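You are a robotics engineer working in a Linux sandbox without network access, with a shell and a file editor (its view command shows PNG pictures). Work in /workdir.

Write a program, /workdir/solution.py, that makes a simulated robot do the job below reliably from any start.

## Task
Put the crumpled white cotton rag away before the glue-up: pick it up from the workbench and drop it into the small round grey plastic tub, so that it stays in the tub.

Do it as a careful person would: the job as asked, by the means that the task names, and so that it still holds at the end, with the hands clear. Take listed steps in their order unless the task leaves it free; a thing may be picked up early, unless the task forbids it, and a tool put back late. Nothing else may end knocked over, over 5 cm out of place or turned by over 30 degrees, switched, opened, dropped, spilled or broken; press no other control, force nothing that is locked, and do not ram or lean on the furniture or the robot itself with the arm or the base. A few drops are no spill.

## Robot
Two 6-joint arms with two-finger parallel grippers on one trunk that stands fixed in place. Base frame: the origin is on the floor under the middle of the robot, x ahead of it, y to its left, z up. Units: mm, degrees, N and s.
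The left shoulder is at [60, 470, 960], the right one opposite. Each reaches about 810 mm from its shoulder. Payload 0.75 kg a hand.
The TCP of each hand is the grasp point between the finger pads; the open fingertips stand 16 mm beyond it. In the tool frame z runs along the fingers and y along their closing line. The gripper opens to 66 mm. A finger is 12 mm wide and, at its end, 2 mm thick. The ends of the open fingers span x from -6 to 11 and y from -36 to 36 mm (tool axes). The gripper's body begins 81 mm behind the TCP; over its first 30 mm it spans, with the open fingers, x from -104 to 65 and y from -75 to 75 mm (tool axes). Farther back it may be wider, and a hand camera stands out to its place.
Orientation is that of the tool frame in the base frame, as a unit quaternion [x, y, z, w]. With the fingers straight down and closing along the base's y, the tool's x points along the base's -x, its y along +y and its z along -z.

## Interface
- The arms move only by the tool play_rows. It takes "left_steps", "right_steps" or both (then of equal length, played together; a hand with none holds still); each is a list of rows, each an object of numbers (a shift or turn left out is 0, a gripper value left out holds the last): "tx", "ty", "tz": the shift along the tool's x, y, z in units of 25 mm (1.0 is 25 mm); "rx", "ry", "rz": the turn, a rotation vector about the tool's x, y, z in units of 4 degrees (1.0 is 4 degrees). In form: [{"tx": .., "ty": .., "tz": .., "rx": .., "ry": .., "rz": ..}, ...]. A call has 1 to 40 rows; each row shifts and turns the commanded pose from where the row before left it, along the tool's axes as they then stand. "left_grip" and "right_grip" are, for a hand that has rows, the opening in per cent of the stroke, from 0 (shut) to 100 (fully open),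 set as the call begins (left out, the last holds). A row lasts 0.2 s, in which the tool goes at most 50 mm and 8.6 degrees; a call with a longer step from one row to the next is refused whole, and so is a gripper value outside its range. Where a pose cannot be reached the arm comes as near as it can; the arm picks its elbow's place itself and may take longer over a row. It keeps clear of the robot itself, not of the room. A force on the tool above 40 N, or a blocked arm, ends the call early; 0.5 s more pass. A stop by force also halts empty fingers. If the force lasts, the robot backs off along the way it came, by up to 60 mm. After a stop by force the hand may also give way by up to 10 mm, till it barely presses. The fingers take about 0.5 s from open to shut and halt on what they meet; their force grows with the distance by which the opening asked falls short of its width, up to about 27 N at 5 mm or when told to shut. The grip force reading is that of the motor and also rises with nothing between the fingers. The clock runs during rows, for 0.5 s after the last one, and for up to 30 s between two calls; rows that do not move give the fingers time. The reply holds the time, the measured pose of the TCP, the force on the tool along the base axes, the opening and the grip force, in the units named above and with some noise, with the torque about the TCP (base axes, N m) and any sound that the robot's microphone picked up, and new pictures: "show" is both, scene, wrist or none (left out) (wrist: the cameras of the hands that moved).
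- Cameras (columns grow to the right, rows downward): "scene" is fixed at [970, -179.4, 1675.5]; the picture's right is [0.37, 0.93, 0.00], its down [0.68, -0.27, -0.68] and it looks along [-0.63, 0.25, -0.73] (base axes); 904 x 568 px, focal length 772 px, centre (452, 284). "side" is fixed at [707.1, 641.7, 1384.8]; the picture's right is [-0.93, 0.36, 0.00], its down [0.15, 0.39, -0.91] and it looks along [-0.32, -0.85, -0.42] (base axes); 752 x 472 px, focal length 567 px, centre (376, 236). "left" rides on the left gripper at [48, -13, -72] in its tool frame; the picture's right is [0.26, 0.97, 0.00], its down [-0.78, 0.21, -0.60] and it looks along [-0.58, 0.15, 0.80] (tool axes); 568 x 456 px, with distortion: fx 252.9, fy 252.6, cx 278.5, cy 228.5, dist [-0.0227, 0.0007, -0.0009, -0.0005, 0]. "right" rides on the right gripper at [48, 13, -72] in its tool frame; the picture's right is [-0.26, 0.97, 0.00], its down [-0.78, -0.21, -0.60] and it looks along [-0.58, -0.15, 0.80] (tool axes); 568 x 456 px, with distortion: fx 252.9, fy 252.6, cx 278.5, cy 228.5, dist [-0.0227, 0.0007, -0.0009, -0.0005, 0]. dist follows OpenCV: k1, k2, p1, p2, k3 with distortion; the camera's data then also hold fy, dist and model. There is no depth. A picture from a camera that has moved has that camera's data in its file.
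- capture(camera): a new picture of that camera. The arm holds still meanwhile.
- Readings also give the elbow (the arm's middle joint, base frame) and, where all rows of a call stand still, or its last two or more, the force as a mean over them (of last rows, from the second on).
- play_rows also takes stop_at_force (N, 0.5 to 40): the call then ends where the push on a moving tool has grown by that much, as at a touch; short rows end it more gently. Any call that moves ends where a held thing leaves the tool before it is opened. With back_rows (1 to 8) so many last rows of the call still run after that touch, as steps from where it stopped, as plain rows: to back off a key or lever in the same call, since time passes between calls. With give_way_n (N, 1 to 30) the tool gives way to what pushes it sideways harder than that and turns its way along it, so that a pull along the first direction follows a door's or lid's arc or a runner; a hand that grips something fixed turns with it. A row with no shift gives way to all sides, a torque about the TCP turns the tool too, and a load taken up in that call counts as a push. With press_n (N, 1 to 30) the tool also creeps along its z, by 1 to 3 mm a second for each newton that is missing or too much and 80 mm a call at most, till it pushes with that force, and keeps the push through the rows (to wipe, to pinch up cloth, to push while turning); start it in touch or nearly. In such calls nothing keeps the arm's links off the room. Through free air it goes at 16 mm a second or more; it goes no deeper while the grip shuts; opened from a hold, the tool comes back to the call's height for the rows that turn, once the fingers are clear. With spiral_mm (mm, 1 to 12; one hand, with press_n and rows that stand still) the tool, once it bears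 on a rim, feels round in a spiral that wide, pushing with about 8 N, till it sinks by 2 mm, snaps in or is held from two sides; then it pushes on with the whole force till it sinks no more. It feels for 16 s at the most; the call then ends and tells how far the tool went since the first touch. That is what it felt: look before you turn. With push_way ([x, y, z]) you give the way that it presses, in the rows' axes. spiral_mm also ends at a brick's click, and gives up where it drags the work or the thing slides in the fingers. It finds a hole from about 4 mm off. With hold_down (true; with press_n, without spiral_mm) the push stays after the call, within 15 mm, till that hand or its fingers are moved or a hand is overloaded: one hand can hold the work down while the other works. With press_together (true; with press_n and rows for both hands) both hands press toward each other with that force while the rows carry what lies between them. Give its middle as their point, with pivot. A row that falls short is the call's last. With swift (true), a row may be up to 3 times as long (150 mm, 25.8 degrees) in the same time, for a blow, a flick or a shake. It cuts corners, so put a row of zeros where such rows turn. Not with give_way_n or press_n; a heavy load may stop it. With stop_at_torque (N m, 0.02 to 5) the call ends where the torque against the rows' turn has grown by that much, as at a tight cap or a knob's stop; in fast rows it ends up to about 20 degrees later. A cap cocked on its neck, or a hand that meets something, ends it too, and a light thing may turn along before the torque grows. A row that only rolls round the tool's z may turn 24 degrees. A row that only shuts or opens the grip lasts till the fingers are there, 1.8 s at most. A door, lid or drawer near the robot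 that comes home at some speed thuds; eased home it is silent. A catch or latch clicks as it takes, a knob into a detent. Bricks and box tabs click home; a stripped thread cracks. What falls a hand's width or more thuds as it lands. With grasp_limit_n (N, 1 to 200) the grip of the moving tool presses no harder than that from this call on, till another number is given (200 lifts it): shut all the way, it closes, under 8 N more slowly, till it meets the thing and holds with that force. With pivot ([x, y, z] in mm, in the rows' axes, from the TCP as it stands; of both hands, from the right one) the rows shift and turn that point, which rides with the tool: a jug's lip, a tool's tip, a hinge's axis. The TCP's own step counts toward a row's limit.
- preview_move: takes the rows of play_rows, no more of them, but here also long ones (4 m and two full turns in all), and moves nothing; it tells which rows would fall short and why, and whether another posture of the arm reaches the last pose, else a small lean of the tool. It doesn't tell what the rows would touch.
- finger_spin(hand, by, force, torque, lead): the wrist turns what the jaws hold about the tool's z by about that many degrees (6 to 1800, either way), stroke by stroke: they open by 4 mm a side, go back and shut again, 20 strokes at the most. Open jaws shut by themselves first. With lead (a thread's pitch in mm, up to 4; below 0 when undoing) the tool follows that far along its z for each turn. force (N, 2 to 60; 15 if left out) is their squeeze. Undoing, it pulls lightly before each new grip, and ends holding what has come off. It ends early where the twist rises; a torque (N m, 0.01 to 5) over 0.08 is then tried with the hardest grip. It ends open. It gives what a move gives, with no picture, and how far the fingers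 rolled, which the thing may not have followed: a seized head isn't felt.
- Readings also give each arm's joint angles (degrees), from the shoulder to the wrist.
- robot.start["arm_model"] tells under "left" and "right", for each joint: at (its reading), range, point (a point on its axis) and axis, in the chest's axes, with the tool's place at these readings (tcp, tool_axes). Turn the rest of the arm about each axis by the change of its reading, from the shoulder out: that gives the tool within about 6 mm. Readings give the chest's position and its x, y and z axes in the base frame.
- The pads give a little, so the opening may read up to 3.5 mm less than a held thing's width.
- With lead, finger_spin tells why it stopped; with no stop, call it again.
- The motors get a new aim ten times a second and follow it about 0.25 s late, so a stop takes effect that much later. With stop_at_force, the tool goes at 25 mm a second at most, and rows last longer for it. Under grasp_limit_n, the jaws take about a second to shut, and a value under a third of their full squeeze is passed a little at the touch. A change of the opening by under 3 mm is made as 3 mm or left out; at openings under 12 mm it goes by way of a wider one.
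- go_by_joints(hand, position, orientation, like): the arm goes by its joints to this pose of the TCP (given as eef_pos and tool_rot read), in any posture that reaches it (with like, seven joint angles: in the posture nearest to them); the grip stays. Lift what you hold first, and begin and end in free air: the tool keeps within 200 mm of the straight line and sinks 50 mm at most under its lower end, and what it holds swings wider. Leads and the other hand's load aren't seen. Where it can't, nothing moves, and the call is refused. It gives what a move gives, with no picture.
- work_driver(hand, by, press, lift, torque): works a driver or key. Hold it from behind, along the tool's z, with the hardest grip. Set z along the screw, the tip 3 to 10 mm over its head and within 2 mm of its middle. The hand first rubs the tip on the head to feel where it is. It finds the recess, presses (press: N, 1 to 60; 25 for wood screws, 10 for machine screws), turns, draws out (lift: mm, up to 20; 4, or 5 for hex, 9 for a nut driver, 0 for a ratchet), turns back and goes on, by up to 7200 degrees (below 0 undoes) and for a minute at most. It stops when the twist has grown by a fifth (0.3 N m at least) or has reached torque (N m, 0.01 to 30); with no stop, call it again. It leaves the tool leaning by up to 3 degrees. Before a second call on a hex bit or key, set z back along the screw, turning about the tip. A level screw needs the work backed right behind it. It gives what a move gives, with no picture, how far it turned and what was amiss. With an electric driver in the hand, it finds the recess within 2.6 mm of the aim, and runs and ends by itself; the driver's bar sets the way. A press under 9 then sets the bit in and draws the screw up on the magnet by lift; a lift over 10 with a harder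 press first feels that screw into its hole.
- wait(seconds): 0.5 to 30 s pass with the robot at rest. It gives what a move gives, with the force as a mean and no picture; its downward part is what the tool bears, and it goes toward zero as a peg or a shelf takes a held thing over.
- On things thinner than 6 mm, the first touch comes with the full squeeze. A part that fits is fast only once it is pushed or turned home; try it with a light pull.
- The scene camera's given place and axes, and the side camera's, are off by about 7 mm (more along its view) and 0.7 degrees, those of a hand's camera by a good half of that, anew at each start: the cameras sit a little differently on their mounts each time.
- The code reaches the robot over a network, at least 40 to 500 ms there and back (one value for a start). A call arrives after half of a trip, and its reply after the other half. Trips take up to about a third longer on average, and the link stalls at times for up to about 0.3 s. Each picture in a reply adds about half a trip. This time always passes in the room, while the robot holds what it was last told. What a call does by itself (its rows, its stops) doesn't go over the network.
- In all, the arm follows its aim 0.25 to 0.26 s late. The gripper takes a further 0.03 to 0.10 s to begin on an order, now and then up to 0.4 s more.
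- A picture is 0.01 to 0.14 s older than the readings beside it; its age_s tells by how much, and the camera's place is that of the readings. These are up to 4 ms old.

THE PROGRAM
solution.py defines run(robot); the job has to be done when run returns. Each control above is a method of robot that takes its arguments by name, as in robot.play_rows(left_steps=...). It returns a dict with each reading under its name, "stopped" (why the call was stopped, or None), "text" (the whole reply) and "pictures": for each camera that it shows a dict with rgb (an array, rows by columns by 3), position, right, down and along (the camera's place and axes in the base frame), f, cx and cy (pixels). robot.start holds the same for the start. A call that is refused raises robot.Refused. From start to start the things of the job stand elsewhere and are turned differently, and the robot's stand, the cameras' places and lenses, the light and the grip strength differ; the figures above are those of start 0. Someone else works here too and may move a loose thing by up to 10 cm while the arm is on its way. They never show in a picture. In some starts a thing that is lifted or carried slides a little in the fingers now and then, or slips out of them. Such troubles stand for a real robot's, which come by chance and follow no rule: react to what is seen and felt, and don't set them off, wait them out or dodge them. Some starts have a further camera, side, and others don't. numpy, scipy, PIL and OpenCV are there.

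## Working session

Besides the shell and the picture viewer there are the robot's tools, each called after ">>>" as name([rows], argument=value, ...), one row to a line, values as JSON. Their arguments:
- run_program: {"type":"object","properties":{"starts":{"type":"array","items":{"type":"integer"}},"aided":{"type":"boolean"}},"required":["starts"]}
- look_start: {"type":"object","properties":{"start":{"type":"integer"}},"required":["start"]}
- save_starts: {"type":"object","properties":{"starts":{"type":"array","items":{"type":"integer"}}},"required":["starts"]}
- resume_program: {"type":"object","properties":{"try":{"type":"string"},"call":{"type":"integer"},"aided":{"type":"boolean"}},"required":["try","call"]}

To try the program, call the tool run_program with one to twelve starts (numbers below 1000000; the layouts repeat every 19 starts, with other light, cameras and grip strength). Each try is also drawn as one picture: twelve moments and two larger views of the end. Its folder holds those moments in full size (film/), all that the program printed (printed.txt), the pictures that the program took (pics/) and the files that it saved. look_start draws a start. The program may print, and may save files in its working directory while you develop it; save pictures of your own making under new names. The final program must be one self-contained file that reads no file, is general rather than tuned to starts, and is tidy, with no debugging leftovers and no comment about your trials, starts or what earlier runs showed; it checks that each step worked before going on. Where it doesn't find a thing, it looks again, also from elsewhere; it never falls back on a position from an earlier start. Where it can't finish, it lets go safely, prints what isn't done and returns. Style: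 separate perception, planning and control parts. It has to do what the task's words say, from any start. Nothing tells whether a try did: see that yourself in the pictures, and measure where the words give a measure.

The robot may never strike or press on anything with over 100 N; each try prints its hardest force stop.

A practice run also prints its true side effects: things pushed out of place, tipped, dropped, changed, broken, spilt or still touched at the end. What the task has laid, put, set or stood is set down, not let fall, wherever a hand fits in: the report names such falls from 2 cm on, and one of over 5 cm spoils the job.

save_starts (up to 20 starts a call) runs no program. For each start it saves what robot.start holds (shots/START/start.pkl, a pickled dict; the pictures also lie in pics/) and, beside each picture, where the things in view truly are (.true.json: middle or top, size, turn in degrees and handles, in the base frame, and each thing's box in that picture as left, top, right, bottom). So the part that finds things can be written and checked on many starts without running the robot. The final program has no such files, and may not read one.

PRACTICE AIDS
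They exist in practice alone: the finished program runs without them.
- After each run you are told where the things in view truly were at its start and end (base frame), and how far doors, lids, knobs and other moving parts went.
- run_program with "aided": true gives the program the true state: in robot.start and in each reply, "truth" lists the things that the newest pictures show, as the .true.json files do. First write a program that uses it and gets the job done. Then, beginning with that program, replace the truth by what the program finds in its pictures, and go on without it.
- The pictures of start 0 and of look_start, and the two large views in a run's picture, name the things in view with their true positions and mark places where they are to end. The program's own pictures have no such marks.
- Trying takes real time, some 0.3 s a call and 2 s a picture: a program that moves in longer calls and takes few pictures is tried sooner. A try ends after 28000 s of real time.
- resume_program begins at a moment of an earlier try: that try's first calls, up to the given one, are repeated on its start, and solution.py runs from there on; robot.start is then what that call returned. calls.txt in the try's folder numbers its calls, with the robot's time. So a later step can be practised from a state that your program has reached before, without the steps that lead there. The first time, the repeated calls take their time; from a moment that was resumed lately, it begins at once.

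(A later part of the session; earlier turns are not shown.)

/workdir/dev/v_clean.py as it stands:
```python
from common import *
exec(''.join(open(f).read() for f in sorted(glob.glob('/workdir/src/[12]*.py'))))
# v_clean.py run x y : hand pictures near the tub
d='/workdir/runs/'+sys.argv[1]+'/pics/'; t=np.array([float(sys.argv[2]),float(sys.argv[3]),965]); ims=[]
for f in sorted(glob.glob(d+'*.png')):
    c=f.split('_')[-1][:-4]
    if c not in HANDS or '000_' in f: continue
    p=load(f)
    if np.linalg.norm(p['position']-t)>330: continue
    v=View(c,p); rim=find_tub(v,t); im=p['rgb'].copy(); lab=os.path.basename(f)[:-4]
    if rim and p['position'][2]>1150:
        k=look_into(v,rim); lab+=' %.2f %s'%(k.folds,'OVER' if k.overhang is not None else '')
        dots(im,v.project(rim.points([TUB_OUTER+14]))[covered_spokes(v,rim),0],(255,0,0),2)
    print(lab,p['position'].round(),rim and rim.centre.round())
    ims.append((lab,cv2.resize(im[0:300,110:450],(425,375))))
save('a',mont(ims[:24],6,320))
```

View /workdir/dev/a.png

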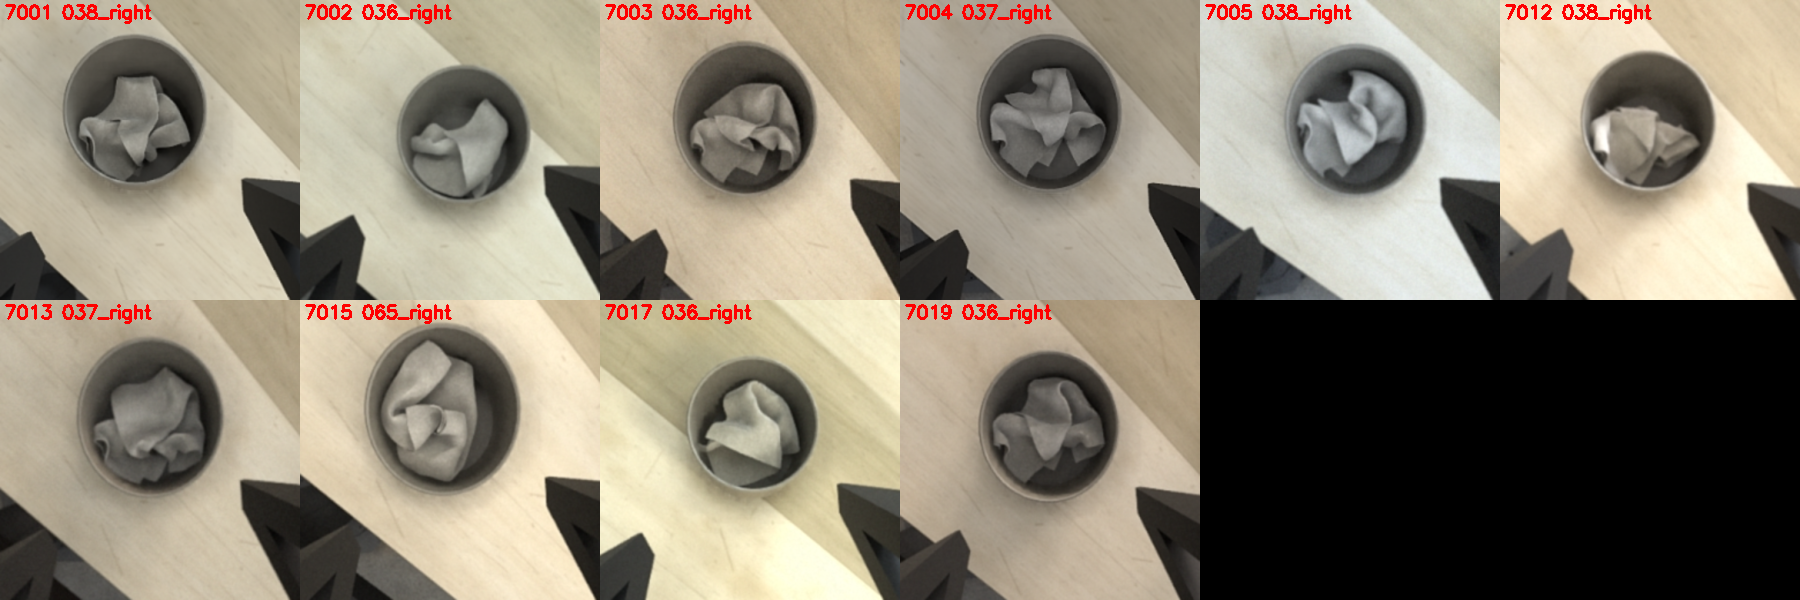

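```bash
cd /workdir; md5sum solution.py dev/final_clean.py; wc -l solution.py; grep -n "open(\|imwrite\|np.load\|pickle\|truth" solution.py; cd dev; python3 v_clean.py 032_start7015 425 -146; ls -d /workdir/*/032_start7015 /workdir/*/*/032_start7015 2>/dev/null
```

```text
77e0c4ed68619ac0427aa3216cbc9bb4  solution.py
77e0c4ed68619ac0427aa3216cbc9bb4  dev/final_clean.py
1020 solution.py
006_left [ 336.  -18. 1070.] [ 417. -143.  967.]
010_left [ 336.  -18. 1070.] [ 416. -143.  967.]
038_right 0.20  [ 410. -152. 1215.] [ 421. -147.  974.]
041_right [ 294. -246. 1073.] [ 417. -158.  963.]
045_right [ 294. -247. 1072.] [ 418. -158.  962.]
065_right 0.26  [ 414. -164. 1204.] [ 420. -148.  964.]
/workdir/runs/032_start7015
```

View /workdir/dev/a.png

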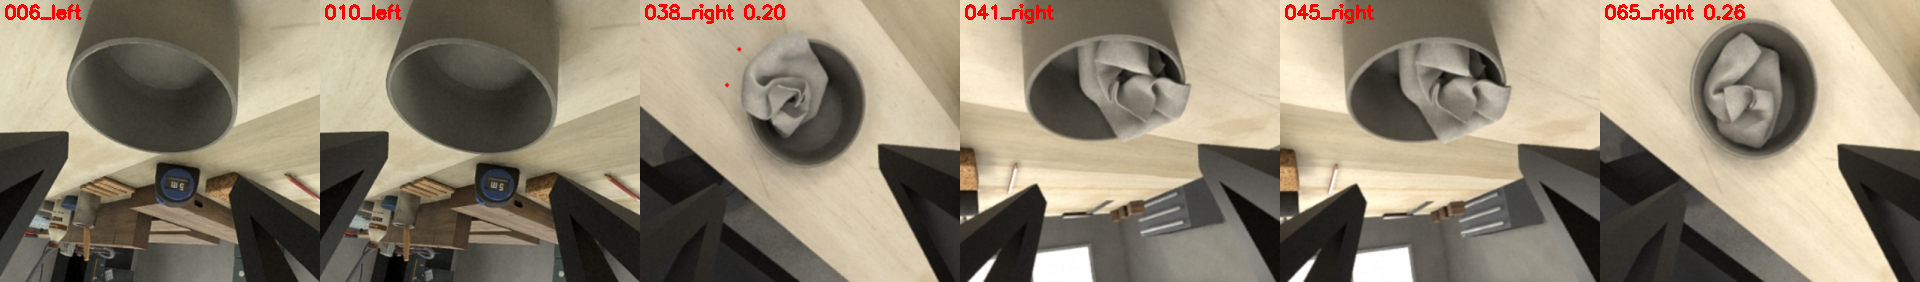

